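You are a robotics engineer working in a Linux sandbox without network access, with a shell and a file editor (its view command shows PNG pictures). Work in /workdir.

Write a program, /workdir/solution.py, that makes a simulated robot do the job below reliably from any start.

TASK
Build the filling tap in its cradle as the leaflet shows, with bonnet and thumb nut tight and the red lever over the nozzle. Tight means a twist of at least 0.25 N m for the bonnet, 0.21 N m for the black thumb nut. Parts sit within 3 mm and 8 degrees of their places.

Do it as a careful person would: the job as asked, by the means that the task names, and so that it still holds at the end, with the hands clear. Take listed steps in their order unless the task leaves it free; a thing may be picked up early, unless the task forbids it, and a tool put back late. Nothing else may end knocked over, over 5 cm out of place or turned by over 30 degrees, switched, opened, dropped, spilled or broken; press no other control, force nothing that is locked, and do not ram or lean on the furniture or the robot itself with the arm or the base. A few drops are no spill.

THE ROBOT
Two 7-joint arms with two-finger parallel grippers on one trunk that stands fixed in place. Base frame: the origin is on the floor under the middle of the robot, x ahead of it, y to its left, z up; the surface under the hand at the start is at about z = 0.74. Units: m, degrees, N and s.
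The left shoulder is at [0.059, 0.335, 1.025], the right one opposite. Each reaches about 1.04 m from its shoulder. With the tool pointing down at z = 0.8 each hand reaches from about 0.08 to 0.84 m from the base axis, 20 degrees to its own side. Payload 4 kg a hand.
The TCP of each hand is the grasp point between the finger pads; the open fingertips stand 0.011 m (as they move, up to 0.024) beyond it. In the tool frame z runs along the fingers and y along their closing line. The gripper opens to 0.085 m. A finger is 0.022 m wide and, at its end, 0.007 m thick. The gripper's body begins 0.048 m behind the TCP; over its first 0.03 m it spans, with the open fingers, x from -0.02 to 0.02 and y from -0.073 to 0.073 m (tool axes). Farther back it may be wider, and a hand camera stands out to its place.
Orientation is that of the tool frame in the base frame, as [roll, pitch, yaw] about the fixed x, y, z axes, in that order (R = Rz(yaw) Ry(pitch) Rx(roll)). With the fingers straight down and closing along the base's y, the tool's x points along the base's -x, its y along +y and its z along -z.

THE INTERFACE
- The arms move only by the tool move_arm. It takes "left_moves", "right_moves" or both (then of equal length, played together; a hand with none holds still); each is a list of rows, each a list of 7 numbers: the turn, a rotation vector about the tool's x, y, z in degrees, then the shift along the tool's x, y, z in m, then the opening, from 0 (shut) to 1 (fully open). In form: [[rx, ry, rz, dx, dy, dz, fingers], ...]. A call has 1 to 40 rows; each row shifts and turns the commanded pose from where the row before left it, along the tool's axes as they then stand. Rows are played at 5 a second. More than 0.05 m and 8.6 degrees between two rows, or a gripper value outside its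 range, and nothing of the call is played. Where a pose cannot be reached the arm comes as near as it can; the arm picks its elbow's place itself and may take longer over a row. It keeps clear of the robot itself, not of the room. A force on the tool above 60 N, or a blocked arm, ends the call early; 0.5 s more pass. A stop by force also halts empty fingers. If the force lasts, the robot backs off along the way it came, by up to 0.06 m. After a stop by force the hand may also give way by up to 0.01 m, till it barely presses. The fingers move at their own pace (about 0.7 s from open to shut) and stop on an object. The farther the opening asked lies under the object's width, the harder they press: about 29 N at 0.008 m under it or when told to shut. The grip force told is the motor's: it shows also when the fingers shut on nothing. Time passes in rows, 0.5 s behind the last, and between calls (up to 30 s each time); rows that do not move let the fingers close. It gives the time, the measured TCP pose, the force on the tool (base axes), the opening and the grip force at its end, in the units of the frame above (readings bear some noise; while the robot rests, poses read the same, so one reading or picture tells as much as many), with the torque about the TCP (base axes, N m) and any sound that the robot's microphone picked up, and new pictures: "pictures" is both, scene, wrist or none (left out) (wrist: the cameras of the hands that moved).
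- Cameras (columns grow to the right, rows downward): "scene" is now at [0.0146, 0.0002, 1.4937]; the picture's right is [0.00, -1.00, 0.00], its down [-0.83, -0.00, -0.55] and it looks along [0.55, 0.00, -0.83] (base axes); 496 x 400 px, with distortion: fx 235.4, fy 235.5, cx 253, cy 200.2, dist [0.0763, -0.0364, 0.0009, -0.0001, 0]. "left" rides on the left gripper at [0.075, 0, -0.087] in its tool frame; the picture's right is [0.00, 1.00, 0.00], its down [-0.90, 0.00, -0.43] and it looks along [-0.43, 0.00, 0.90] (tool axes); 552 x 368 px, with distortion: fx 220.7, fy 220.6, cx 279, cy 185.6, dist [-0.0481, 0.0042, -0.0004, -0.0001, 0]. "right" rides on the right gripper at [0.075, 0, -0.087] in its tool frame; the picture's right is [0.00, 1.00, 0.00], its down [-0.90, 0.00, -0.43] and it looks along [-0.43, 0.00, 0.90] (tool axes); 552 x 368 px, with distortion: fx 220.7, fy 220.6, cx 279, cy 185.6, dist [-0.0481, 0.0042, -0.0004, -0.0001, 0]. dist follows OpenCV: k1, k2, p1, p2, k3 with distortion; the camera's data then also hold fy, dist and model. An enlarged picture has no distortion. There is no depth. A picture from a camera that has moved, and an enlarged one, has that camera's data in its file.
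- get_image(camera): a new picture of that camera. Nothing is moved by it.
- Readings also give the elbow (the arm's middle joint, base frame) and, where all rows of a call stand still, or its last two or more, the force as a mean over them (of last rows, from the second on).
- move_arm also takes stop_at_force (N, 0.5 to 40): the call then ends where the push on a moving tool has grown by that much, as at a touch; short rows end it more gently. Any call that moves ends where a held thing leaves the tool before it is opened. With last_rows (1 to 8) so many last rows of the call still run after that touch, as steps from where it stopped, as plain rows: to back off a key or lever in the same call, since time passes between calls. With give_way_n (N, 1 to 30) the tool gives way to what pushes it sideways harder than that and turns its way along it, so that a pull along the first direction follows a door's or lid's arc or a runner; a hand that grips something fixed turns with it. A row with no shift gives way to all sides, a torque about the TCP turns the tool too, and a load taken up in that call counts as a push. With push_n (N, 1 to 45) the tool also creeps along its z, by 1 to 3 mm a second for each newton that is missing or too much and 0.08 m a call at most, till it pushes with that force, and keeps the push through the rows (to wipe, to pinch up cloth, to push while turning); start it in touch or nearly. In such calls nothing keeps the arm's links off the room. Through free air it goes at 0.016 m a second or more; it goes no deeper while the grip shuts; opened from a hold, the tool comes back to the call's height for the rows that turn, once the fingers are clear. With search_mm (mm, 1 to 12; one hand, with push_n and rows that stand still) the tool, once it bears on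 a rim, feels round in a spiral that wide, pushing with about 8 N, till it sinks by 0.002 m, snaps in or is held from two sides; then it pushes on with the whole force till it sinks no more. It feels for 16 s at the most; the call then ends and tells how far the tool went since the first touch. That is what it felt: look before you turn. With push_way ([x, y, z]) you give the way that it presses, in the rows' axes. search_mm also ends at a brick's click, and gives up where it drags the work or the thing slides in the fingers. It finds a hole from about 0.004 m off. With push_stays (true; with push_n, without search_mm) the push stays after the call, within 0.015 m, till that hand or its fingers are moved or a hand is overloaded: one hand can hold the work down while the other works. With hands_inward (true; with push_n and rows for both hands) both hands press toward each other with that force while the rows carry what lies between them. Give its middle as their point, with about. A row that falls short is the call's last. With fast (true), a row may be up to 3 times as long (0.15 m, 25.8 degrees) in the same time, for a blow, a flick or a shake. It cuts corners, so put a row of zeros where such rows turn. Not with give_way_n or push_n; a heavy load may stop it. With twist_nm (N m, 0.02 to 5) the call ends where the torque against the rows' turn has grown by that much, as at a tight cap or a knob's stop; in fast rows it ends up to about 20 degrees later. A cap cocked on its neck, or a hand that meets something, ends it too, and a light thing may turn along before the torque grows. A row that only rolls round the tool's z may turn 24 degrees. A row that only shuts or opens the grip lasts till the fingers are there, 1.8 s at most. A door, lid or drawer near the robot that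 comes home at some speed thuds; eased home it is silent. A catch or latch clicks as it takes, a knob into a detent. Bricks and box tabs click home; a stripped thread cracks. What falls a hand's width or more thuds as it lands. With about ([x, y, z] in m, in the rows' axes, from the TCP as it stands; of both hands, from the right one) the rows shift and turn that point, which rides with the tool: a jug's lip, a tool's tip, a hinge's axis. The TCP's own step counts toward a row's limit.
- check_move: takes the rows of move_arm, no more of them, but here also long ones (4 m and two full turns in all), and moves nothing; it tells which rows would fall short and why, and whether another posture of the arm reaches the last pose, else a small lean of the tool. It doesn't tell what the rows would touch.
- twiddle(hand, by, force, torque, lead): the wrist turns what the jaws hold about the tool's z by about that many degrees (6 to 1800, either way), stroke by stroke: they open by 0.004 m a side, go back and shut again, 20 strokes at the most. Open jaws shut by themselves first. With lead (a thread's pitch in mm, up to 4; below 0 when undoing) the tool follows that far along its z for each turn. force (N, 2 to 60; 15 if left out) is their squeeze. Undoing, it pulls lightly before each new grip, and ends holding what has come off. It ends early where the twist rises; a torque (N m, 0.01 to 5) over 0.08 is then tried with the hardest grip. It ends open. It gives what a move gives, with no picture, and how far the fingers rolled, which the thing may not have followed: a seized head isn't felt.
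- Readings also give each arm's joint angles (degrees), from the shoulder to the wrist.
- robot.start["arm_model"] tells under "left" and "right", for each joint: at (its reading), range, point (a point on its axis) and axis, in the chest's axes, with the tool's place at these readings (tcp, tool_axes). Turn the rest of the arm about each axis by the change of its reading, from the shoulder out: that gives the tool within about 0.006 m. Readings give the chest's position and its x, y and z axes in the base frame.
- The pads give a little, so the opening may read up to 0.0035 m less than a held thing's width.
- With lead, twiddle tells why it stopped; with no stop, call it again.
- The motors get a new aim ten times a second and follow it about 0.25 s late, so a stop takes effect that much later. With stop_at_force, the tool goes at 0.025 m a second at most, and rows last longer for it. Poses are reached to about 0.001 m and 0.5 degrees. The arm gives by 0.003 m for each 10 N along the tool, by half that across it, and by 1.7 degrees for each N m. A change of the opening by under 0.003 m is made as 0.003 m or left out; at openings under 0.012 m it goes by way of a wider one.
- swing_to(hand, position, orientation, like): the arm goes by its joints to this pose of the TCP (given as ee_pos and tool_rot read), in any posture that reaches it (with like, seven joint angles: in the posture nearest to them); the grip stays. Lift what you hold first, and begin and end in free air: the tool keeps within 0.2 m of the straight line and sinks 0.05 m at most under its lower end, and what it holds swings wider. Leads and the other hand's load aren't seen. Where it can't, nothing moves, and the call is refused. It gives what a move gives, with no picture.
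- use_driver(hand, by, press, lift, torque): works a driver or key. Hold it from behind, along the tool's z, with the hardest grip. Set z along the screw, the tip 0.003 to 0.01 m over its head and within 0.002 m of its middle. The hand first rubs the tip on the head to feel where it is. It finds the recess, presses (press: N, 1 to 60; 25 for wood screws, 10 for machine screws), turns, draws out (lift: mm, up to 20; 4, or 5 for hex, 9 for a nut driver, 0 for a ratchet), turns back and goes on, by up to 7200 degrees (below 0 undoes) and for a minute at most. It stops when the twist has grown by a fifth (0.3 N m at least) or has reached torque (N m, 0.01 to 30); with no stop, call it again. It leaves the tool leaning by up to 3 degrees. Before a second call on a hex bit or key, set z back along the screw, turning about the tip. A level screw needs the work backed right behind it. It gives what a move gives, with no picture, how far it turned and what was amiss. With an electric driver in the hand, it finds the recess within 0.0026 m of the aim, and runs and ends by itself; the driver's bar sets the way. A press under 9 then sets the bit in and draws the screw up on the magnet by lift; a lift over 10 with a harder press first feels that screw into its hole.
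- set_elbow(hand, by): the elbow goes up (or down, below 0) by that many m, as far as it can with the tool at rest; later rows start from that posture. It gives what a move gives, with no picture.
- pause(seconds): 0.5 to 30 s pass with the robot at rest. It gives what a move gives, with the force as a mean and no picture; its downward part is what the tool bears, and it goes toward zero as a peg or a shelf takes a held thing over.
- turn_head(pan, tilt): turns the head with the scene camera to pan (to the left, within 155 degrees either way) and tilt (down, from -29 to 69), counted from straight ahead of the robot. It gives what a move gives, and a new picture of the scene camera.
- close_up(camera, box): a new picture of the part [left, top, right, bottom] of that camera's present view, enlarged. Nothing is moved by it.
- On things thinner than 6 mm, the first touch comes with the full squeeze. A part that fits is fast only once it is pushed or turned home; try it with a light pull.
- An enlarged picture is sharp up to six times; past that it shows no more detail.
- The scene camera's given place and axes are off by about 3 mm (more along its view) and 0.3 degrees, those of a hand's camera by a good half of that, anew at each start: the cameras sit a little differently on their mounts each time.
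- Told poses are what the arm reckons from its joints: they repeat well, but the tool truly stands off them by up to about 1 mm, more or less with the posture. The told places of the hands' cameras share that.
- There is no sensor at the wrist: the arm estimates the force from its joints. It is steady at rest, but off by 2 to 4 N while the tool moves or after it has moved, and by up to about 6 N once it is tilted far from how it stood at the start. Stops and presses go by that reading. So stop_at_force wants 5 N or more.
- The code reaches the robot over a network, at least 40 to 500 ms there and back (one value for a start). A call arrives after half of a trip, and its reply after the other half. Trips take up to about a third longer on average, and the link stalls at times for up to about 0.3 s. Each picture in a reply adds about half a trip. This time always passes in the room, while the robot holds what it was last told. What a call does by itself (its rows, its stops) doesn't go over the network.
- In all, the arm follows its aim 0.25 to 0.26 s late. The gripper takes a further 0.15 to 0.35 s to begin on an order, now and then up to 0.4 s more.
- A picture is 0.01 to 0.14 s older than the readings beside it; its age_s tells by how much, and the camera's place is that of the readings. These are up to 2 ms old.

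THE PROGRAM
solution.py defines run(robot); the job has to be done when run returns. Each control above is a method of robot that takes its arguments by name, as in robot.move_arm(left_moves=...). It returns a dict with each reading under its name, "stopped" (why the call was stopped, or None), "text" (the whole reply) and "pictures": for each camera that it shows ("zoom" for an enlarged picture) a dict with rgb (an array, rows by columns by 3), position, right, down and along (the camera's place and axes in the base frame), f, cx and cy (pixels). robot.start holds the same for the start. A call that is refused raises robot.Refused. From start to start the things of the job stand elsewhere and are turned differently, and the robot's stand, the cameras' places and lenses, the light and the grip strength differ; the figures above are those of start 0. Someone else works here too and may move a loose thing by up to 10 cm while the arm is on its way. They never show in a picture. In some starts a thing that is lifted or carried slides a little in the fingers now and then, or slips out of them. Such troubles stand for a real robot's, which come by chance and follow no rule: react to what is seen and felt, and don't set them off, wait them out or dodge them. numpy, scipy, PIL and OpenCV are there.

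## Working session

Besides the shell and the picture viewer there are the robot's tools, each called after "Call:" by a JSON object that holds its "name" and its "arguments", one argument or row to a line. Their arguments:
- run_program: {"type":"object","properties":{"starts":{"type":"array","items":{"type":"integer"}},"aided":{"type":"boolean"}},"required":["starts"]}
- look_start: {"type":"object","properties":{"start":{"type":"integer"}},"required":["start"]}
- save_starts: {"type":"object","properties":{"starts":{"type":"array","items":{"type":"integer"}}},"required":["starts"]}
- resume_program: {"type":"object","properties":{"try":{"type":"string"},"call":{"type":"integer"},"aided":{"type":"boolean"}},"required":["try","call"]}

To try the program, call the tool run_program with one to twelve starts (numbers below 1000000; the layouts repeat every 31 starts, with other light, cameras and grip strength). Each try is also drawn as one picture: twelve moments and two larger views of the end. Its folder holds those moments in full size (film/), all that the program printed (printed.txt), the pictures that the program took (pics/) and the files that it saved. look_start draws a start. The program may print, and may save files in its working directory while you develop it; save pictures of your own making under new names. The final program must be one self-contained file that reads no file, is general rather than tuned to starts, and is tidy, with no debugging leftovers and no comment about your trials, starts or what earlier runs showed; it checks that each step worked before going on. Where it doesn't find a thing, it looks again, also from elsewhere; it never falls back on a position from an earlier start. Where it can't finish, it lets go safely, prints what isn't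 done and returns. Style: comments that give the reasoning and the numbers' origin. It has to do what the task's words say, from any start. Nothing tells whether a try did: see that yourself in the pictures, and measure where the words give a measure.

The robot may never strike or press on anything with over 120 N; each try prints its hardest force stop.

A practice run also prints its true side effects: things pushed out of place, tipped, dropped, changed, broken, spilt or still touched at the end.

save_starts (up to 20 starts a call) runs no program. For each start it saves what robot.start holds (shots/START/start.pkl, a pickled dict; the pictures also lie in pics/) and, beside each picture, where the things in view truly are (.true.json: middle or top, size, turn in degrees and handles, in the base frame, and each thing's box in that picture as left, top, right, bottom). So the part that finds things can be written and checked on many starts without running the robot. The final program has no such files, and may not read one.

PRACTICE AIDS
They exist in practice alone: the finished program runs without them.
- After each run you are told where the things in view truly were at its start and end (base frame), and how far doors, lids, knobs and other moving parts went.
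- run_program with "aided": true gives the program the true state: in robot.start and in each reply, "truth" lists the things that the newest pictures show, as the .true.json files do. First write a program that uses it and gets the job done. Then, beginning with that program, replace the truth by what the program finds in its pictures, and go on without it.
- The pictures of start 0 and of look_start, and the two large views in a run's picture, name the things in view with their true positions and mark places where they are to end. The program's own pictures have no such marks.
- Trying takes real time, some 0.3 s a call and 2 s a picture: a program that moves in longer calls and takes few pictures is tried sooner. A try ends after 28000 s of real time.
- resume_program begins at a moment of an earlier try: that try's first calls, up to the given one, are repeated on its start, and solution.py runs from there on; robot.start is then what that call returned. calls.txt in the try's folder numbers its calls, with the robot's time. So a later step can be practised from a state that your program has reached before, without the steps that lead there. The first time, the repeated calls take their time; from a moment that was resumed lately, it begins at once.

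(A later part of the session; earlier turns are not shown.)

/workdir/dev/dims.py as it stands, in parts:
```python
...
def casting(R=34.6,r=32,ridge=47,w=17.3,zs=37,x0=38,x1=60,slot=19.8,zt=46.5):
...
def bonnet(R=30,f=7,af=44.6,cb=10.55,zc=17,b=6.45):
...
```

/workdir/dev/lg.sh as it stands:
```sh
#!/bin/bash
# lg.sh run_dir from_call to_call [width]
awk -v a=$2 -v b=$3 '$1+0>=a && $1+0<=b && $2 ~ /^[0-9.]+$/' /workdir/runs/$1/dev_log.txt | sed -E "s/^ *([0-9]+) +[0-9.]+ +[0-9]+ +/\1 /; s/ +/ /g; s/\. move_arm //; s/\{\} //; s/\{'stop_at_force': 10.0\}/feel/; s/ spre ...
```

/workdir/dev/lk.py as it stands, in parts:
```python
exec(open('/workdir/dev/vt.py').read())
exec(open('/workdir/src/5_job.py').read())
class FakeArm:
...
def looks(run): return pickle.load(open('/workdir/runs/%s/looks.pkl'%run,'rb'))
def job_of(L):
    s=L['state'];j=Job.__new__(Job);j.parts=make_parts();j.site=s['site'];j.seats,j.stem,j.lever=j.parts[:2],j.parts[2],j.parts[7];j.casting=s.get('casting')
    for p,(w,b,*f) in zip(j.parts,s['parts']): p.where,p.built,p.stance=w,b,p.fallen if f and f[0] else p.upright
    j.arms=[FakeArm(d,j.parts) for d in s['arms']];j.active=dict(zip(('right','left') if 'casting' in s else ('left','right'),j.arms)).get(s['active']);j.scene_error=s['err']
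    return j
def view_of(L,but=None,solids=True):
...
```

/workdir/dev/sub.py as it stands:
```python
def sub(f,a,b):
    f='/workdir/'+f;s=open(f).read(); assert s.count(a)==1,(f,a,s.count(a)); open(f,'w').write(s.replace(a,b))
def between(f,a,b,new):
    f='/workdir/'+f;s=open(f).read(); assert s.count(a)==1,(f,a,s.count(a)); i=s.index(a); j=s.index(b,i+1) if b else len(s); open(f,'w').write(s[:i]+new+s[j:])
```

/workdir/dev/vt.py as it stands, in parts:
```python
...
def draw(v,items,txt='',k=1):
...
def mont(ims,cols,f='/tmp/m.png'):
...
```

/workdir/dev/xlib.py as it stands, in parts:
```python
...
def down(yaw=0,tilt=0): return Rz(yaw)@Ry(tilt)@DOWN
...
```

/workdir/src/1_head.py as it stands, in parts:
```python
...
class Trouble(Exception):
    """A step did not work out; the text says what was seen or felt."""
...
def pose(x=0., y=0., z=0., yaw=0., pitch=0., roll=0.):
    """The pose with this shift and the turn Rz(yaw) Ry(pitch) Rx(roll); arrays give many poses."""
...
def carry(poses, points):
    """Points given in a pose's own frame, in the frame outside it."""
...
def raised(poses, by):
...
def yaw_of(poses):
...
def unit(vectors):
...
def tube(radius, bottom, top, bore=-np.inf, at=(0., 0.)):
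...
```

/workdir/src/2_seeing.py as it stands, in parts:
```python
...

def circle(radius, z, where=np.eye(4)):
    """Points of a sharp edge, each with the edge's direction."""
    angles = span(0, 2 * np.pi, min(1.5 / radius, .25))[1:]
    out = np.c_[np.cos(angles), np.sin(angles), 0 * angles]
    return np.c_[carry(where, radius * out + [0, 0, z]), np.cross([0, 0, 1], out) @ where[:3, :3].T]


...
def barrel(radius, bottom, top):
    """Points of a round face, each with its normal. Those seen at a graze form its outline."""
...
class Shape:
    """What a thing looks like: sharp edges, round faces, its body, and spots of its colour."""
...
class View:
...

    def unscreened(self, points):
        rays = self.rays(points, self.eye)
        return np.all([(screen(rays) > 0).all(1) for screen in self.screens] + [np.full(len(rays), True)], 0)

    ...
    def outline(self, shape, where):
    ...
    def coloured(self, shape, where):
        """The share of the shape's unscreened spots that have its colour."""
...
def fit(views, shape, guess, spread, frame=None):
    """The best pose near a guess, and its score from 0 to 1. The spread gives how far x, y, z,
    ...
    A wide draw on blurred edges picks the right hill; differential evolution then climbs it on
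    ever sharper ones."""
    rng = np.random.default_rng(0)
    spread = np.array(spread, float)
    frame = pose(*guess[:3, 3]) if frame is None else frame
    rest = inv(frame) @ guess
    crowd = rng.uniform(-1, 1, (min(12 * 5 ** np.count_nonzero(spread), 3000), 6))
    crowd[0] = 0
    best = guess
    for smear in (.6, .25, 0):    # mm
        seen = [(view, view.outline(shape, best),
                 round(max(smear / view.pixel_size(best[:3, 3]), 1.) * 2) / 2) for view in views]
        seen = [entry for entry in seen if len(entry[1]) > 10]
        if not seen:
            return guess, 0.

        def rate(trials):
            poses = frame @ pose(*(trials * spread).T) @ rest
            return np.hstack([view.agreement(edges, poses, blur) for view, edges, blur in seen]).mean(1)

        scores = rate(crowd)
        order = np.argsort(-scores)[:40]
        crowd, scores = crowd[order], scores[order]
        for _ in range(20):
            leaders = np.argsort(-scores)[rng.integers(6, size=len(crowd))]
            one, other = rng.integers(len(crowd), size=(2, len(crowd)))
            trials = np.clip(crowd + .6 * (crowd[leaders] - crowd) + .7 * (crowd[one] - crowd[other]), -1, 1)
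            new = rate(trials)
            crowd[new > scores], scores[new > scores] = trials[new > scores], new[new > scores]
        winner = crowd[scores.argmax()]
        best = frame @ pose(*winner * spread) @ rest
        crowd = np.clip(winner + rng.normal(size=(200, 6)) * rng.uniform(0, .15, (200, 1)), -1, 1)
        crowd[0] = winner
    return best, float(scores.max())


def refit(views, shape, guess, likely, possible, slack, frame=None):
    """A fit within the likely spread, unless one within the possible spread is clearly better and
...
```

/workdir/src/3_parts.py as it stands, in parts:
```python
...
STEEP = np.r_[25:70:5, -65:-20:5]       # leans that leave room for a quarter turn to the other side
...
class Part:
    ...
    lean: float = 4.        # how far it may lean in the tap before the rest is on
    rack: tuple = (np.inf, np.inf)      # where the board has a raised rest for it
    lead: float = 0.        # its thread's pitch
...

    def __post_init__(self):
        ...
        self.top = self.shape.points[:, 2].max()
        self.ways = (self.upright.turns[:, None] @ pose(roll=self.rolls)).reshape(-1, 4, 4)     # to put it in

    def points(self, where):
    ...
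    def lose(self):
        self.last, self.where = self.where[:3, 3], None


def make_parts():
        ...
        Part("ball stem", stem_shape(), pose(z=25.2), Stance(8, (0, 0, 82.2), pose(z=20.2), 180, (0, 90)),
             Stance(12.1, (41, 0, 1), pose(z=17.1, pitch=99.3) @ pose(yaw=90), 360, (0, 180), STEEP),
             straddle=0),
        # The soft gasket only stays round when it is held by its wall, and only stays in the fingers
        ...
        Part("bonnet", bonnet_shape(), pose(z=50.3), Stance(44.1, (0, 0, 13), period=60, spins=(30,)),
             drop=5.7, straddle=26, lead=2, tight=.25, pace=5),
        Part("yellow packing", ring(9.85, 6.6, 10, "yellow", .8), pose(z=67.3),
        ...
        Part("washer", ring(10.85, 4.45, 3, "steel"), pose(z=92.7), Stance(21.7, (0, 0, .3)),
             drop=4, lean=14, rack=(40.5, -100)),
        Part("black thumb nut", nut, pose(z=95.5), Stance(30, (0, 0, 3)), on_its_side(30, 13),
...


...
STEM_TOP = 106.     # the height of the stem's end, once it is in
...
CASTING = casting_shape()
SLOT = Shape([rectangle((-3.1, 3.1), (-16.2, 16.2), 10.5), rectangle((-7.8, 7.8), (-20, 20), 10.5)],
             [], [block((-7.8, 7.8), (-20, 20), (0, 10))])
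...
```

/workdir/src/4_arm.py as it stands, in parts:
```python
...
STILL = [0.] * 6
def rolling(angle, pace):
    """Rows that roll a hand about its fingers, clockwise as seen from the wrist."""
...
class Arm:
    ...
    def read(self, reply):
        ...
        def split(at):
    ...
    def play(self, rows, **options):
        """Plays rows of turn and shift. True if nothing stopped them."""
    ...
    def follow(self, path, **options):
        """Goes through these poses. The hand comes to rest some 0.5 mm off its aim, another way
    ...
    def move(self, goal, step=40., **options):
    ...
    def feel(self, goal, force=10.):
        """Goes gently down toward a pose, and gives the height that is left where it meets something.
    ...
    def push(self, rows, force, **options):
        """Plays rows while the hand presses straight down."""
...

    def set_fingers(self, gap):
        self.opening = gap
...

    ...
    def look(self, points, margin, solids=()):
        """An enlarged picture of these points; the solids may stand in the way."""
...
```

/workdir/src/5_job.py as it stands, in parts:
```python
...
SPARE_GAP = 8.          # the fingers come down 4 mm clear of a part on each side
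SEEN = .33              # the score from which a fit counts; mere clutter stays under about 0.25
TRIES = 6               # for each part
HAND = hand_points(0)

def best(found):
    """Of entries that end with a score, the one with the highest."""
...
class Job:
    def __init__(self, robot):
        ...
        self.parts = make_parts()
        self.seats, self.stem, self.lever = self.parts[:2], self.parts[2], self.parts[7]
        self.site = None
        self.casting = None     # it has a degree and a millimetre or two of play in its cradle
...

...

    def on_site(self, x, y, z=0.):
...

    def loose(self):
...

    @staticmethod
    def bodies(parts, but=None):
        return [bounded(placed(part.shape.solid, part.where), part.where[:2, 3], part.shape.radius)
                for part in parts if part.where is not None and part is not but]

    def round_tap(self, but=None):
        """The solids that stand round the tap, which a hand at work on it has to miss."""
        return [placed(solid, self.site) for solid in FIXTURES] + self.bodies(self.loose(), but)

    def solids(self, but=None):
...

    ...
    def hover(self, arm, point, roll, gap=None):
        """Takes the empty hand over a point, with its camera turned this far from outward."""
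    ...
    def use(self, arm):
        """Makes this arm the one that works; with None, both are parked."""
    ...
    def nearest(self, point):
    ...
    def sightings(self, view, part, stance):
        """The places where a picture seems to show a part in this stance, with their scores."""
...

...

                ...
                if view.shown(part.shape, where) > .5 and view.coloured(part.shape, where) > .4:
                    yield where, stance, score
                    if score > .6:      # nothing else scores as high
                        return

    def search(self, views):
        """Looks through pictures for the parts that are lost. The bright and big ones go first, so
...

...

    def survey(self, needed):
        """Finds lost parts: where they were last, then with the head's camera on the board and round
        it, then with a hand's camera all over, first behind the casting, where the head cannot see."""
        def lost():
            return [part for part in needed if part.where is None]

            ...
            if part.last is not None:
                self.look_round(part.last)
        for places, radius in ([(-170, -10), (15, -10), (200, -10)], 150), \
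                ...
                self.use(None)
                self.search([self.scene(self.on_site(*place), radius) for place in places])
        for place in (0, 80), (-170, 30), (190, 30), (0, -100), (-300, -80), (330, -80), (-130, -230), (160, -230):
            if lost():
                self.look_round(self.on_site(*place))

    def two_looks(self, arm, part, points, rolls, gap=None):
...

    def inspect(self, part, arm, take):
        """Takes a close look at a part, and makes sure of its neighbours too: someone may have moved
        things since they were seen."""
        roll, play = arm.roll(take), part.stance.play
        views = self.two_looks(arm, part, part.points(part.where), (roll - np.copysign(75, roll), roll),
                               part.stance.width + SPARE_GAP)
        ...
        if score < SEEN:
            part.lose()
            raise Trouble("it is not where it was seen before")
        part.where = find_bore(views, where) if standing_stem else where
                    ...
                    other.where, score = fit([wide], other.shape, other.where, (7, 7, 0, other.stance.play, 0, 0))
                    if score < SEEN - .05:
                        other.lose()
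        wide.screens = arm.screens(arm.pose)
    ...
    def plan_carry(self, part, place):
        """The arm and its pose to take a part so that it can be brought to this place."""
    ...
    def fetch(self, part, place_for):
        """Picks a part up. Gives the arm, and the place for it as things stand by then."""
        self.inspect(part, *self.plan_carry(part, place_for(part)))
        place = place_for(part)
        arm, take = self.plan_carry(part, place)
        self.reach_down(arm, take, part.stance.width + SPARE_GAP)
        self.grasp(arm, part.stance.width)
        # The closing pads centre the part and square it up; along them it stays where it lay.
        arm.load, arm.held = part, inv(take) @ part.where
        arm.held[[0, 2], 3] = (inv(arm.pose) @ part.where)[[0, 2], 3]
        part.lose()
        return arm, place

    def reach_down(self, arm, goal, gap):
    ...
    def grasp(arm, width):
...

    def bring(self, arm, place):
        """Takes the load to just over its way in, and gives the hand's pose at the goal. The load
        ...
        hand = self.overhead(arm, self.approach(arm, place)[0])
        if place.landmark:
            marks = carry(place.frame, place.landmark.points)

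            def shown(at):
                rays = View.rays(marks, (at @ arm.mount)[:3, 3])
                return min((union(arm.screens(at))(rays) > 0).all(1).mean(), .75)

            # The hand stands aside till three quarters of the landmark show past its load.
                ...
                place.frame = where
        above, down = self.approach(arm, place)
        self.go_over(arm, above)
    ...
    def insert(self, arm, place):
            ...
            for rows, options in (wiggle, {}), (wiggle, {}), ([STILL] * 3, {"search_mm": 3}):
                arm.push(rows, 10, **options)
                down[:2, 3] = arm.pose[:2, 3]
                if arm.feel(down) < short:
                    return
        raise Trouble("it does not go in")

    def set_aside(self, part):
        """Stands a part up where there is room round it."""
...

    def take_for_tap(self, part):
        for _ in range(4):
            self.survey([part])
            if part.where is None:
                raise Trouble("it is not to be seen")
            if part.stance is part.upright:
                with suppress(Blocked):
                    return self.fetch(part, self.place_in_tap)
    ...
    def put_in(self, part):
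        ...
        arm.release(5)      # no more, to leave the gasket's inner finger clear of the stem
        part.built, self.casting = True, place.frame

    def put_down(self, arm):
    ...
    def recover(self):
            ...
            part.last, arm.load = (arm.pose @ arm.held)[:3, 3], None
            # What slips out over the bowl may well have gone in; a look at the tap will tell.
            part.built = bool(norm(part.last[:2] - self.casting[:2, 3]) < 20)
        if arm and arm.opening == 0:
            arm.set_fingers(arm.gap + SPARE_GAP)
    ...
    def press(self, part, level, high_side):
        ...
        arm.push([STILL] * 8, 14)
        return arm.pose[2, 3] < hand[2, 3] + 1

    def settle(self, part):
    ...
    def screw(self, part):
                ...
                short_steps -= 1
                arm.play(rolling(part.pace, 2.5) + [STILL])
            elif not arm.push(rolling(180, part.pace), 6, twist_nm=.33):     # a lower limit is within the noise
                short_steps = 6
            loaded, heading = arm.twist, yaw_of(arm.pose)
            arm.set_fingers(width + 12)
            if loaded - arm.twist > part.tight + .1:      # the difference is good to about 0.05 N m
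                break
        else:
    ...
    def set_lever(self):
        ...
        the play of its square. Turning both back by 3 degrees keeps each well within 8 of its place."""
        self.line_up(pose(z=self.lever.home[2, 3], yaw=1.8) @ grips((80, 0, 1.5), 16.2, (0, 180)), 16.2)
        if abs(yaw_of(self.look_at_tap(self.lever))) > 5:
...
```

```bash
cd /workdir && cat > /tmp/ed.py <<'E'
exec(open('/workdir/dev/sub.py').read())
S,P,A,J='src/2_seeing.py','src/3_parts.py','src/4_arm.py','src/5_job.py'
between(S,'    @staticmethod\n    def rays','    def unscreened','''    @staticmethod
    def rays(points, eye):
        """Points along the lines of sight: on their first 100 mm, and where a hand's fingers may be."""
        way = unit(eye - points)[:, None]
        left = np.minimum(np.arange(50., 150, 4)[:, None], norm(eye - points, axis=1)[:, None, None] - .5)
        return np.hstack([points[:, None] + way * np.r_[.5, 1:12, 12:100:2.5][:, None], eye - way * left])

''')
sub(S,'''    best = guess
    for smear''','''    best, counts = guess, []
    for smear''')
sub(S,'''            return guess, 0.

''','''            return guess, 0.
        counts.append(sum(len(edges) for _, edges, _ in seen))

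''')
sub(S,'''    return best, float(scores.max())
''','''    # A pose that hides behind something must not win on the few edges that are left of it.
    return best, float(scores.max()) * min(1.5 * counts[-1] / counts[0], 1)
''')
sub(P,'''SLOT = Shape(''','''STEM_END = Shape([circle(2.95, STEM_TOP), circle(4, STEM_TOP - 1.4)], [barrel(4, 97, STEM_TOP - 1.4)],
                 [tube(2.95, 0, STEM_TOP), tube(4, 0, STEM_TOP - 1.4)])
SLOT = Shape(''')
sub(A,'''    def set_fingers(self, gap):''','''    def ease(self, force):
        """Ends a push. One that was not stopped leaves the arm's aim 0.75 mm per newton under the hand."""
        if not self.stopped:
            self.follow([raised(self.pose, .75 * force)])

    def set_fingers(self, gap):''')
sub(J,'''        self.seats, self.stem, self.lever = self.parts[:2], self.parts[2], self.parts[7]
''','''        self.seats, self.stem, self.bonnet, self.lever = self.parts[:2], self.parts[2], self.parts[4], self.parts[7]
''')
sub(J,'''    def inspect(self, part, arm, take):''','''    def inspect(self, part, arm, roll):''')
sub(J,'''        roll, play = arm.roll(take), part.stance.play
''','''        play = part.stance.play
''')
sub(J,'''        self.inspect(part, *self.plan_carry(part, place_for(part)))
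''','''        try:
            arm, take = self.plan_carry(part, place_for(part))
            roll = arm.roll(take)
        except Blocked:     # a close look may yet tell otherwise
            arm, roll = self.use(self.nearest(part.where[:3, 3])), 0
        self.inspect(part, arm, roll)
''')
sub(J,'''    def bring(self, arm, place):''','''    def sight(self, arm, landmark, frame, play):
        """The frame, set right by a look at a landmark in it."""
        view = arm.look(carry(frame, landmark.points), 5, self.bodies(self.parts, but=self.stem))
        where, score = fit([view], landmark, frame, (3, 3, 0, play, 0, 0))
        return where if score > SEEN else frame

    def bring(self, arm, place):''')
between(J,'''        if place.landmark:
            view = arm.look(marks''','''        above, down =''','''        if place.landmark:
            place.frame = self.sight(arm, place.landmark, place.frame, 1.5)
        if place.landmark is CASTING:
            self.casting = place.frame
            if self.bonnet.built:       # the lever's weight draws the stem 1.5 mm aside, all that a hole can catch
                place.frame = self.sight(arm, STEM_END, place.frame, 0)
''')
sub(J,'''                arm.push(rows, 10, **options)
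                down[:2, 3] = arm.pose[:2, 3]
                if arm.feel(down) < short:
''','''                arm.push(rows, 10, **options)
                arm.ease(10)
                drift = arm.pose[:2, 3] - down[:2, 3]
                if norm(drift) > 4.5:       # it has slid off beside the way in
                    break
                if arm.feel(pose(*drift) @ down) < short:
''')
sub(J,'''        part.built, self.casting = True, place.frame
''','''        part.built = True
''')
sub(J,'''        if score < SEEN - .05:
            part.built = False''','''        if score < SEEN - .05 or part.where[2, 3] < home[2, 3] - 4:
            part.built = False''')
sub(J,'''        return arm.pose[2, 3] < hand[2, 3] + 1
''','''        down = arm.pose[2, 3] < hand[2, 3] + 1
        arm.move(raised(arm.pose, 30), step=10)     # leaving it may pass for a loss and stop this: no matter
        return down
''')
sub(J,'''                arm.play(rolling(part.pace, 2.5) + [STILL])
            elif not arm.push(rolling(180, part.pace), 6, twist_nm=.33):     # a lower limit is within the noise
                short_steps = 6
            loaded, heading = arm.twist, yaw_of(arm.pose)
''','''                arm.play(rolling(part.pace, 2.5) + [STILL])
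            else:
                arm.push(rolling(180, part.pace), 6, twist_nm=.33)      # a lower limit is within the noise
                short_steps = 3 if arm.stopped else 0
                arm.ease(6)
            loaded, heading = arm.twist, yaw_of(arm.pose)
''')
sub(P,'lead=2, tight=.25, pace=5)','lead=2, tight=.25, pace=3)')
sub(J,'yaw=1.8)','yaw=1.4)')
sub(J,'''        for place in (0, 80), (-170, 30), (190, 30), (0, -100), (-300, -80), (330, -80), (-130, -230), (160, -230):
''','''        for place in ((0, 80), (-170, 30), (190, 30), (0, -100), (-300, -80), (330, -80), (-130, -230), (160, -230),
                      (-300, 80), (330, 80)):
''')
E
python3 /tmp/ed.py && sed -i 's/j.seats,j.stem,j.lever=j.parts\[:2\],j.parts\[2\],j.parts\[7\]/j.seats,j.stem,j.lever,j.bonnet=j.parts[:2],j.parts[2],j.parts[7],j.parts[4]/' dev/lk.py
cat > /tmp/t2.py <<'E'
# null and true scores of the search in wide hand views
exec(open('/workdir/dev/lk.py').read())
import sys
for run in sys.argv[1:]:
    Ls=[L for L in looks(run) if L['tag'] in('inspect','survey') and L['pic']['position'][2]<1.3 and L['pic']['f']<330]
    for L in Ls[:11:2]:
        out=[]
        for k in (0,2,3,4,5,6,7,8,9):
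            j,v=view_of(L,solids=False);p=j.parts[k];w=None if p.built else p.where
            if p.where is None: continue
            own=v.screens;v.screens=own+j.solids(but=p)
            vis=w is not None and v.shown(p.shape,w)
            if not p.built: p.where=None
            for st in (p.upright,p.fallen):
                if st is None or (k==2 and st is p.fallen and len(out)%2): continue
                for wh,_,s in j.sightings(v,p,st):
                    true=w is not None and norm(wh[:2,3]-w[:2,3])<6 and st is p.stance
                    if true: out.append('%s:%.2f'%(p.name.split()[-1],s));break
                    elif s>.3: out.append('FALSE %s%s:%.2f@%s(vis %.1f)'%(p.name.split()[-1],'-f'*(st is p.fallen),s,(inv(j.site)@wh)[:2,3].round(),vis))
        print(run[4:],L['call'],*out,flush=True)
E
(timeout 560 python3 /tmp/t2.py 030_start32 030_start46 030_start37 > /tmp/o1 2>&1 &  timeout 560 python3 /tmp/t2.py 030_start38 030_start39 029_start49 > /tmp/o2 2>&1; wait); cat /tmp/o1 /tmp/o2 | cut -c1-330
```

```text
start32 51 ring:0.73 packing:0.71 collar:0.78 FALSE nut-f:0.35@[-198.  -37.](vis 0.0) FALSE nut-f:0.31@[-269.  -18.](vis 0.0)
start32 110 stem:0.45 packing:0.58 FALSE packing-f:0.41@[-255.    4.](vis 0.9) FALSE packing-f:0.43@[-263.    7.](vis 0.9) FALSE packing-f:0.32@[ -31. -418.](vis 0.9) FALSE packing-f:0.35@[ -41. -419.](vis 0.9) collar:0.63 FALSE collar-f:0.45@[-243.  -43.](vis 1.0) FALSE collar-f:0.45@[-236.  -44.](vis 1.0) FALSE collar-f:0.38@[
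start46 35 ring:0.80 FALSE stem:0.45@[-253. -113.](vis 1.0) FALSE stem:0.40@[-253. -113.](vis 1.0) FALSE stem:0.48@[-253. -113.](vis 1.0) FALSE stem-f:0.32@[-268.  -23.](vis 1.0) packing:0.75 FALSE packing-f:0.34@[-113.  -43.](vis 1.0) FALSE packing-f:0.34@[-111.  -44.](vis 1.0) FALSE packing-f:0.34@[-123.  -41.](vis 1.0) FALSE 
start46 49 ring:0.71 stem:0.38 packing:0.71 FALSE packing-f:0.36@[-111.  -44.](vis 1.0) FALSE packing-f:0.35@[-112.  -44.](vis 1.0) FALSE packing-f:0.33@[-121.  -42.](vis 1.0) FALSE packing-f:0.30@[-121.  -45.](vis 1.0) collar:0.35 FALSE collar-f:0.36@[-25. -98.](vis 0.7) FALSE collar-f:0.35@[-32. -96.](vis 0.7) FALSE nut-f:0.33
start46 93 packing:0.72 FALSE packing-f:0.43@[-124.  -41.](vis 1.0) FALSE packing-f:0.43@[-114.  -43.](vis 1.0) FALSE packing-f:0.30@[-117.  -43.](vis 1.0) collar:0.73 FALSE collar-f:0.53@[-24. -99.](vis 1.0) FALSE collar-f:0.54@[-31. -97.](vis 1.0) FALSE collar-f:0.45@[-33. -99.](vis 1.0) FALSE collar-f:0.40@[ -26. -100.](vis 1
start37 35 ring:0.76 FALSE stem:0.32@[-208.  -26.](vis 1.0) FALSE stem:0.32@[-208.  -26.](vis 1.0) FALSE stem:0.33@[-208.  -27.](vis 1.0) FALSE nut-f:0.37@[-269.   -1.](vis 0.0) FALSE nut-f:0.33@[-270. -120.](vis 0.0)
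start37 78 FALSE stem:0.31@[-212.  -14.](vis 0.8) stem:0.32 gasket:0.75 collar:0.67 FALSE collar-f:0.53@[  3. -64.](vis 0.9) FALSE collar-f:0.49@[ -9. -60.](vis 0.9) FALSE collar-f:0.48@[ -3. -62.](vis 0.9) FALSE collar-f:0.40@[-171.   77.](vis 0.9) FALSE collar-f:0.50@[-221.   76.](vis 0.9) FALSE collar-f:0.40@[-171.   80.](vis
start38 35 ring:0.65 stem:0.46 collar:0.61 FALSE collar-f:0.39@[ -10. -147.](vis 1.0) FALSE collar-f:0.37@[ -10. -147.](vis 1.0) FALSE collar-f:0.39@[ -11. -143.](vis 1.0) FALSE collar-f:0.33@[  -3. -153.](vis 1.0) FALSE collar-f:0.34@[ -16. -140.](vis 1.0) FALSE collar-f:0.33@[  -3. -153.](vis 1.0) FALSE nut-f:0.42@[  32. -133.
start38 78 stem:0.37 collar:0.60 washer:0.71 FALSE nut-f:0.89@[ 110. -180.](vis 0.1)
start39 53 ring:0.57 stem:0.38 FALSE stem-f:0.31@[-215. -170.](vis 1.0)
start39 75 ring:0.57 stem:0.39 FALSE stem-f:0.32@[-201. -174.](vis 1.0) FALSE collar-f:0.30@[  25. -140.](vis 0.5)
start39 125 stem:0.34 packing:0.58 FALSE packing-f:0.32@[180. -30.](vis 1.0) FALSE packing-f:0.34@[177. -31.](vis 1.0) washer:0.76
start49 39 ring:0.75 packing:0.60 FALSE packing-f:0.35@[ -80. -154.](vis 1.0) FALSE packing-f:0.33@[ -75. -159.](vis 1.0) FALSE packing-f:0.34@[ -75. -159.](vis 1.0) FALSE packing-f:0.35@[ -81. -154.](vis 1.0) FALSE packing-f:0.33@[ -70. -158.](vis 1.0) FALSE packing-f:0.34@[ -76. -153.](vis 1.0) FALSE nut-f:0.35@[-268.  -27.](v
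start49 68 FALSE ring:0.61@[-154.  -94.](vis 0.0) packing:0.51 FALSE packing-f:0.34@[ -82. -151.](vis 1.0) FALSE packing-f:0.35@[ -80. -155.](vis 1.0) FALSE packing-f:0.33@[ -83. -151.](vis 1.0) FALSE packing-f:0.31@[ -84. -146.](vis 1.0) FALSE packing-f:0.34@[ -81. -155.](vis 1.0) FALSE packing-f:0.32@[ -79. -154.](vis 1.0) col
start49 112 FALSE stem:0.36@[117. 145.](vis 1.0) FALSE stem:0.33@[117. 144.](vis 1.0) FALSE stem:0.34@[117. 145.](vis 1.0) stem:0.33 FALSE stem-f:0.37@[119. 148.](vis 1.0) FALSE stem-f:0.37@[120. 148.](vis 1.0) gasket:0.45 nut:0.53 FALSE nut-f:0.57@[147. 137.](vis 1.0) FALSE nut-f:0.51@[106. 123.](vis 1.0) FALSE nut-f:0.50@[ 57.
```

```bash
cd /workdir && cat > /tmp/t3.py <<'E'
import re,glob,collections
S=collections.defaultdict(list)
for f in glob.glob('/workdir/runs/0[23][09]_*/dev_log.txt'):
    ctx=None;prev=None
    for l in open(f):
        m=re.search(r'> (inspect|check_hold|look_at_tap)',l)
        if m: ctx=m.group(1)
        m=re.search(r'fit#\d+ (.*?) (\d\.\d\d) .*spread (\(.*?\))',l)
        if m:
            n,s,sp=m.group(1),float(m.group(2)),eval(m.group(3))
            if sp[2]>=7 and n!='CASTING': S[ctx,n+('-f' if 'stem' in n and ' 99.' in l else '')].append(max(s,prev))
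            if n in('CASTING','BALL'): S['any',n].append(s)
            prev=s
for k in sorted(S): v=sorted(S[k]);print(k,len(v),v[:4],'med',v[len(v)//2])
E
python3 /tmp/t3.py
cat > /tmp/t4.py <<'E'
exec(open('/workdir/dev/lk.py').read())
ims=[]
for run,call in (('030_start38',78),('029_start49',112),('030_start38',35)):
    L=[L for L in looks(run) if L['call']==call and L['pic']['f']<330][0]
    j,v=view_of(L,solids=False);p=j.parts[9];v.screens=v.screens+j.solids(but=p);p.where=None
    r=list(j.sightings(v,p,p.fallen));ims.append(draw(v,[(p.shape,w) for w,_,s in r if s>.4],str([(round(s,2),len(v.outline(p.shape,w))) for w,_,s in r if s>.4])))
mont(ims,2)
E
python3 /tmp/t4.py
```

```text
('any', 'BALL') 34 [0.21, 0.22, 0.22, 0.23] med 0.4
('any', 'CASTING') 120 [0.02, 0.03, 0.04, 0.05] med 0.7
('check_hold', 'ball stem') 11 [0.44, 0.52, 0.53, 0.55] med 0.57
('check_hold', 'black thumb nut') 6 [0.45, 0.48, 0.52, 0.57] med 0.57
('check_hold', 'blue seat ring') 14 [0.58, 0.64, 0.69, 0.72] med 0.75
('check_hold', 'bonnet') 7 [0.54, 0.58, 0.62, 0.63] med 0.63
('check_hold', 'brown collar') 6 [0.58, 0.66, 0.66, 0.68] med 0.68
('check_hold', 'red gasket') 6 [0.58, 0.58, 0.63, 0.63] med 0.63
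('check_hold', 'red lever') 6 [0.47, 0.53, 0.56, 0.58] med 0.58
('check_hold', 'washer') 8 [0.46, 0.5, 0.5, 0.53] med 0.54
('check_hold', 'yellow packing') 27 [0.57, 0.63, 0.65, 0.65] med 0.68
('inspect', 'ball stem') 10 [0.44, 0.48, 0.53, 0.57] med 0.59
('inspect', 'black thumb nut') 6 [0.43, 0.45, 0.49, 0.52] med 0.52
('inspect', 'blue seat ring') 18 [0.63, 0.63, 0.64, 0.65] med 0.71
('inspect', 'bonnet') 7 [0.56, 0.65, 0.65, 0.67] med 0.67
('inspect', 'brown collar') 7 [0.62, 0.63, 0.72, 0.74] med 0.74
('inspect', 'red gasket') 7 [0.75, 0.78, 0.78, 0.78] med 0.78
('inspect', 'red lever') 6 [0.73, 0.73, 0.78, 0.79] med 0.79
('inspect', 'washer') 8 [0.61, 0.64, 0.64, 0.64] med 0.68
('inspect', 'yellow packing') 28 [0.61, 0.62, 0.71, 0.71] med 0.76
('look_at_tap', 'ball stem') 7 [0.53, 0.53, 0.54, 0.54] med 0.54
('look_at_tap', 'black thumb nut') 24 [0.31, 0.33, 0.33, 0.36] med 0.47
('look_at_tap', 'blue seat ring') 14 [0.3, 0.36, 0.38, 0.4] med 0.46
('look_at_tap', 'bonnet') 15 [0.51, 0.56, 0.57, 0.58] med 0.62
('look_at_tap', 'brown collar') 6 [0.55, 0.6, 0.63, 0.63] med 0.63
('look_at_tap', 'red gasket') 13 [0.55, 0.55, 0.56, 0.56] med 0.59
('look_at_tap', 'red lever') 10 [0.52, 0.54, 0.58, 0.59] med 0.62
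('look_at_tap', 'washer') 7 [0.44, 0.45, 0.47, 0.49] med 0.49
('look_at_tap', 'yellow packing') 6 [0.56, 0.57, 0.59, 0.59] med 0.59
```

View /tmp/m.png

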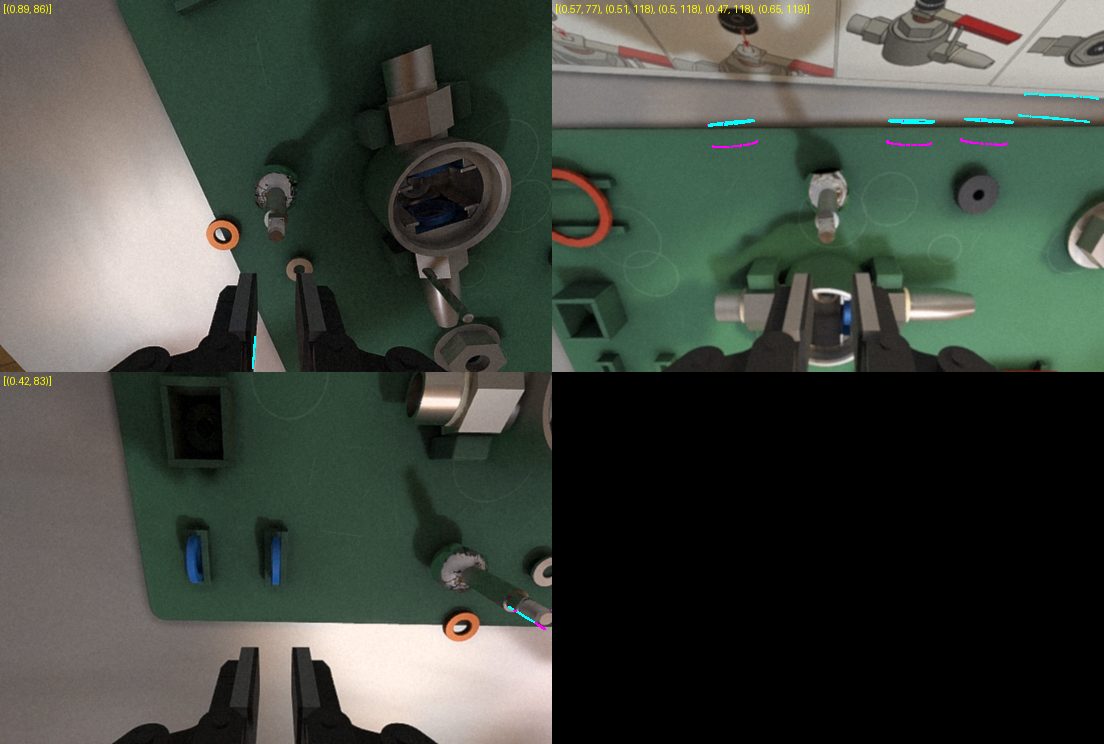

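```bash
cd /workdir && cat > /tmp/t5.py <<'E'
exec(open('/workdir/dev/lk.py').read())
import collections,sys
R=collections.defaultdict(list)
for run in sys.argv[1:]:
    Ls=looks(run);T=[L for L in Ls if L['tag']=='look_at_tap'];C=[L for L in Ls if L['tag']=='calibrate']
    pairs=[(T[i],T[i+1],None) for i in range(0,len(T)-1,2)]+[(C[0],C[1],-1),(C[4],C[5],-1)]
    cast=T[0]['state']['casting'];seen=collections.Counter()
    for a,b,flag in pairs:
        n=sum(p[1] for p in a['state']['parts'])
        seen[n]+=1
        if seen[n]>3: continue
        for k,kind in ([(0,'absent'),(1,'absent')] if flag else [(n-1,'there'),(n,'absent')]):
            if k>9: continue
            vs=[view_of(L,but=k) for L in(a,b)];j=vs[0][0];vs=[v for _,v in vs];p=j.parts[k];home=(cast if flag else j.casting)@p.home
            turn=30 if p.lead and p.upright.period else p.upright.play
            w,s=refit(vs,p.shape,home,(2,2,1,turn,2,2),(5,5,12,turn,12,12),1.5)
            R[p.name,kind].append('%.2f/%.1f%s'%(s,np.mean([v.coloured(p.shape,w) for v in vs]),'L'*int(w[2,3]<home[2,3]-4)))
for k in sorted(R): print(k,*sorted(R[k]))
E
(timeout 570 python3 /tmp/t5.py 030_start32 030_start46 030_start37 029_start31 > /tmp/o1 2>&1 &  timeout 570 python3 /tmp/t5.py 030_start38 030_start39 029_start49 > /tmp/o2 2>&1; wait); sort /tmp/o1 /tmp/o2 | cut -c1-230
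```

```text
('ball stem', 'absent') 0.30/1.0 0.32/1.0 0.36/1.0L
('ball stem', 'absent') 0.31/0.9 0.33/0.8L 0.35/0.9L 0.42/1.0L
('ball stem', 'there') 0.53/1.0 0.54/0.9 0.56/1.0 0.57/1.0
('ball stem', 'there') 0.53/1.0 0.54/1.0 0.58/0.9
('black thumb nut', 'absent') 0.19/0.5L 0.24/0.4L 0.26/0.4L
('black thumb nut', 'absent') 0.20/0.3 0.22/0.4L 0.23/0.5L 0.25/0.7L
('black thumb nut', 'there') 0.33/1.0 0.35/1.0 0.44/1.0 0.45/1.0 0.47/1.0 0.47/1.0 0.48/1.0 0.49/1.0 0.50/1.0
('black thumb nut', 'there') 0.36/1.0 0.42/1.0 0.45/1.0 0.47/1.0 0.49/1.0 0.51/1.0 0.51/1.0 0.52/1.0 0.56/1.0
('blue seat ring', 'absent') 0.00/0.0 0.20/0.0L 0.22/0.0 0.23/0.0 0.29/0.0L 0.32/0.0 0.37/0.0L 0.38/0.0 0.38/0.0L 0.41/0.0 0.41/0.0 0.42/0.0 0.48/0.0 0.48/0.0 0.57/0.0
('blue seat ring', 'absent') 0.22/0.0 0.24/0.0L 0.28/0.0L 0.29/0.0L 0.32/0.0L 0.33/0.0L 0.35/0.0L 0.36/0.0 0.36/0.0 0.38/0.0 0.40/0.0 0.42/0.0 0.44/0.0 0.46/0.0 0.47/0.0 0.50/0.0 0.50/0.0 0.51/0.0L 0.52/0.0L 0.62/0.0
('blue seat ring', 'there') 0.30/0.7 0.38/0.4 0.40/0.8 0.46/0.8 0.47/0.7 0.52/0.7
('blue seat ring', 'there') 0.36/0.5 0.45/0.7 0.46/0.6 0.46/0.7 0.46/0.8 0.49/0.8 0.49/0.8 0.52/0.7
('bonnet', 'absent') 0.27/0.4 0.28/0.4 0.30/0.2 0.31/0.2 0.31/0.3 0.31/0.4
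('bonnet', 'absent') 0.30/0.4 0.31/0.3 0.31/0.3 0.31/0.3 0.31/0.4 0.33/0.4 0.33/0.4
('bonnet', 'there') 0.51/0.9 0.58/1.0 0.59/1.0 0.62/1.0 0.63/1.0 0.63/1.0 0.68/1.0
('bonnet', 'there') 0.56/1.0 0.57/1.0 0.58/1.0 0.62/1.0 0.63/1.0 0.63/1.0 0.67/0.9 0.69/1.0
('brown collar', 'absent') 0.23/0.0 0.23/0.1 0.33/0.0L
('brown collar', 'absent') 0.24/0.0 0.25/0.0L 0.26/0.0L
('brown collar', 'there') 0.55/1.0 0.61/1.0 0.63/1.0
('brown collar', 'there') 0.62/1.0 0.64/1.0 0.67/1.0
('red gasket', 'absent') 0.18/0.0 0.20/0.0 0.28/0.0
('red gasket', 'absent') 0.21/0.0 0.24/0.0 0.27/0.0 0.32/0.0
('red gasket', 'there') 0.55/1.0 0.56/1.0 0.59/1.0 0.59/1.0 0.60/1.0 0.61/1.0 0.62/1.0
('red gasket', 'there') 0.55/1.0 0.56/1.0 0.59/1.0 0.63/1.0 0.65/1.0 0.66/1.0
('red lever', 'absent') 0.09/0.0 0.10/0.0 0.10/0.0
('red lever', 'absent') 0.09/0.0 0.10/0.0 0.12/0.0
('red lever', 'there') 0.52/1.0 0.54/1.0 0.59/1.0
('red lever', 'there') 0.58/1.0 0.62/1.0 0.63/1.0
('washer', 'absent') 0.22/0.8L 0.23/0.4 0.24/0.9
('washer', 'absent') 0.24/0.5 0.30/0.9 0.31/1.0
('washer', 'there') 0.20/0.6 0.45/1.0 0.47/0.9 0.50/0.6
('washer', 'there') 0.44/1.0 0.49/0.8 0.51/0.9
('yellow packing', 'absent') 0.21/0.0 0.23/0.0 0.24/0.0 0.28/0.0 0.29/0.0L 0.31/0.0 0.31/0.0 0.41/0.0L
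('yellow packing', 'absent') 0.23/0.0 0.27/0.0 0.29/0.0 0.29/0.0 0.33/0.0L 0.37/0.0 0.38/0.0
('yellow packing', 'there') 0.56/0.9 0.62/1.0 0.62/1.0
('yellow packing', 'there') 0.57/0.9 0.59/1.0 0.59/1.0
```

```bash
cd /workdir && for f in runs/02[3-9]_*/dev_log.txt runs/030*/dev_log.txt; do grep -B1 -H "move_arm.*left the tool" $f | grep -v "^--" | grep "left the tool" | sed -E 's/ +/ /g; s/ F \[.*STOP/ STOP/; s/dev_log.txt//; s/\. move_arm//' | cut -c1-150; done; dev/lg.sh 030_start32 362 368 120 | grep -E "^[0-9]+ [lr] "; grep -h -i "thud\|sound\|heard" runs/030*/dev_log.txt | sed -E 's/.*\] //' | sort | uniq -c | head
```

```text
runs/024_start31/: 30 78.8 91  r 14 {} tcp [-154.72 -94.02 104.38] h 90.1 lean 1.7 gap 0.0 STOP stopped in row 4 (right hand): the held thing left the
runs/027_start31/: 45 106.2 160  r 16 {} tcp [-210.39 -95.74 103.98] h 89.9 lean 2.8 gap 0.0 STOP row 4 (right hand): the held thing left the tool; 
runs/027_start34/: 32 79.9 123  l 15 {} tcp [-155.62 -94.14 117.88] h 90.1 lean 0.1 gap 0.0 STOP row 6 (left hand): the held thing left the tool; 
runs/029_start31/: 62 158.8 222  r 10 {} tcp [-154.89 -95.22 98.63] h 90.4 lean 0.2 gap 0.0 STOP row 4 (right hand): the held thing left the tool; 
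runs/029_start31/: 213 494.3 922  r 10 {} tcp [ -87.57 -149.16 122.43] h 135.3 lean 0.2 gap 0.0 STOP row 8 (right hand): the held thing left the tool;
runs/029_start31/: 249 559.0 999  r 10 {} tcp [-134.78 -37.23 127.23] h -150.5 lean 0.2 gap 0.0 STOP row 8 (right hand): the held thing left the tool;
runs/029_start49/: 64 186.6 322  l 10 {} tcp [-154.64 -94.76 103.83] h 89.9 lean 0.1 gap 0.0 STOP row 5 (left hand): the held thing left the tool; 
runs/030_start32/: 367 876.4 1238  l 22 {'stop_at_force': 10.0} tcp [ -75.45 -128.96 114.83] h 74.3 lean 0.3 gap 0.0 STOP row 8 (left hand): the held 
runs/030_start32/: 503 1147.6 1579  l 22 {'stop_at_force': 10.0} tcp [ -76.05 -128.77 102.53] h 74.8 lean 0.3 gap 0.0 STOP row 10 (left hand): the hel
runs/030_start46/: 40 142.7 300  l 10 {} tcp [-209.92 -90.86 102.27] h 90.0 lean 22.0 gap 0.0 STOP row 5 (left hand): the held thing left the tool; 
runs/030_start46/: 137 330.9 570  l 6 {} tcp [-0.13 -0.86 86.17] h 115.4 lean 6.3 gap 40.5 STOP row 2 (left hand): the held thing left the tool; 
runs/030_start46/: 147 349.0 595  l 6 {} tcp [-0.03 -0.16 91.67] h 21.0 lean 6.1 gap 40.5 STOP row 3 (left hand): the held thing left the tool; 
362 l 2 tcp [-75.05 -128.06 27.13] h 74.8 lean 0.2 gap 19.4 F [0.4 0.4 -0.2] Mz 0.06 
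363 l 10 tcp [-74.95 -128.16 151.23] h 74.8 lean 0.2 gap 19.4 F [0.5 -0.7 -0.2] Mz -0.23 
364 l 2 tcp [-74.85 -129.26 149.93] h 74.8 lean 0.2 gap 19.4 F [0.3 -0.9 0.1] Mz -0.21 
366 l 2 tcp [-75.85 -129.57 151.13] h 74.3 lean 0.3 gap 19.4 F [0. -0.6 -0.7] Mz -0.14 
367 l 22 feel tcp [-75.45 -128.96 114.83] h 74.3 lean 0.3 gap 0.0 F [-0.6 0.8 0.5] Mz -0.05 STOP row 8 the held thing le
368 l 2 tcp [-75.45 -129.06 114.73] h 74.3 lean 0.3 gap 7.9 F [-0.8 0.9 0.7] Mz -0.06 
```

```bash
cd /workdir && cat > /tmp/ed.py <<'E'
exec(open('/workdir/dev/sub.py').read())
H,S,P,A,J='src/1_head.py','src/2_seeing.py','src/3_parts.py','src/4_arm.py','src/5_job.py'
sub(J,'''SEEN = .33              # the score from which a fit counts; mere clutter stays under about 0.25
TRIES = 6               # for each part
''','''TRIES = 8               # for each part
''')
sub(S,'''def circle(radius''','''CLUTTER = .25       # the score that mere clutter reaches near a given place
SEEN = .33          # the score from which a fit counts
FOUND = .38         # the same for the best fit in a whole picture, where there is more clutter to choose from


def circle(radius''')
sub(P,'''    rack: tuple''','''    sure: float = CLUTTER   # the score that tells it from the bare tap, whose steel has many round edges
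    rack: tuple''')
sub(P,'''        self.ways = (self''','''        self.hint = None, self.upright, CLUTTER     # while it is lost: the likeliest pose, its stance and score
        self.doubts = []                            # the stances and points where it only seemed to be
        self.ways = (self''')
sub(P,'''        self.last, self.where = self.where[:3, 3], None
''','''        self.last, self.where, self.hint = self.where[:3, 3], None, (None, self.upright, CLUTTER)

    def doubt(self):
        self.lose()
        self.doubts.append((self.stance, self.last))
''')
sub(P,'''(0, 180), STEEP),
             straddle=0),''','''(0, 180), STEEP),
             straddle=0, sure=.45),''')
sub(P,'straddle=26, lead=2','straddle=26, sure=.42, lead=2')
sub(P,'lean=14, rack','lean=14, sure=.37, rack')
sub(J,'''                    yield where, stance, score
''','''                    score -= .15 * sum(was is stance and norm(at - where[:3, 3]) < 15 for was, at in part.doubts)
                    yield where, stance, score
''')
between(J,'    def search(self, views):','    def survey','''    def search(self, views, needed=()):
        """Looks through pictures for the parts that are lost. The bright and big ones go first, so
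        that a hole or a shadow in them is not taken for a small grey one. Much clutter looks like a
        fallen part, so that stance is only tried for one that is needed and nowhere stands upright."""
        own_screens = [view.screens for view in views]
        lost = [part for part in self.loose() if part.where is None]
        for part in sorted(lost, key=lambda part: (part.shape.colour in ("steel", "black"), -part.shape.radius)):
            for stance in part.upright, part in needed and part.fallen:
                if stance and part.where is None:
                    for view, screens in zip(views, own_screens):
                        view.screens = screens + self.solids()
                        part.hint = best([part.hint, *self.sightings(view, part, stance)])
                    if part.hint[-1] > FOUND:
                        part.where, part.stance, _ = part.hint

    def look_round(self, point, needed):
        arm = self.use(self.nearest(point))
        self.hover(arm, np.r_[point[:2], self.site[2, 3] + 190], 0, 85)
        self.search([arm.look(point, 130)], needed)

''')
sub(J,'''        it, then with a hand's camera all over, first behind the casting, where the head cannot see."""''',
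'''        it, then with a hand's camera all over, first behind the casting, where the head cannot see.
        Failing that, the likeliest place has to do till a close look tells."""''')
sub(J,'self.look_round(part.last)','self.look_round(part.last, needed)')
sub(J,'for place in places])','for place in places], needed)')
sub(J,'''                self.look_round(self.on_site(*place))
''','''                self.look_round(self.on_site(*place), needed)
        for part in lost():
            part.where, part.stance, _ = part.hint
''')
sub(J,'''            part.lose()
            raise Trouble("it is not where''','''            part.doubt()
            raise Trouble("it is not where''')
sub(J,'''                    if score < SEEN - .05:
                        other.lose()''','''                    if score < CLUTTER:
                        other.lose()''')
sub(J,'''        if score < SEEN - .05:
            raise Trouble("it cannot be made''','''        if score < CLUTTER:
            raise Trouble("it cannot be made''')
sub(J,'''        self.reach_down(arm, take, part.stance.width + SPARE_GAP)
        self.grasp(arm, part.stance.width)
''','''        try:
            self.reach_down(arm, take, part.stance.width + SPARE_GAP)
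            self.grasp(arm, part.stance.width)
        except Trouble:
            part.doubt()
            raise
''')
sub(J,'''        if score < SEEN - .05 or part.where[2, 3] < home[2, 3] - 4:
''','''        coloured = np.mean([view.coloured(part.shape, part.where) for view in views])
        if score < part.sure or coloured < .2 or part.where[2, 3] < home[2, 3] - 4:
''')
sub(J,'''            if part.where is None:
                raise Trouble("it is not to be seen")
''','''            if part.where is None:
                part.built = self.over_bowl(part.last)
                raise Trouble("it is not to be seen")
''')
sub(J,'''            # What slips out over the bowl may well have gone in; a look at the tap will tell.
            part.built = bool(norm(part.last[:2] - self.casting[:2, 3]) < 20)
''','''            part.built = self.over_bowl(part.last)
''')
sub(J,'''    def take_for_tap(self, part):''','''    def over_bowl(self, point):
        """What was lost there may well be in the tap; a look at that will tell."""
        return point is not None and bool(norm(point[:2] - self.casting[:2, 3]) < 20)

    def take_for_tap(self, part):''')
E
python3 /tmp/ed.py && ./mk.sh dev/spy.py && awk 'length>120{print FILENAME": "FNR}' src/*.py
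```

```text
1653 solution.py
```

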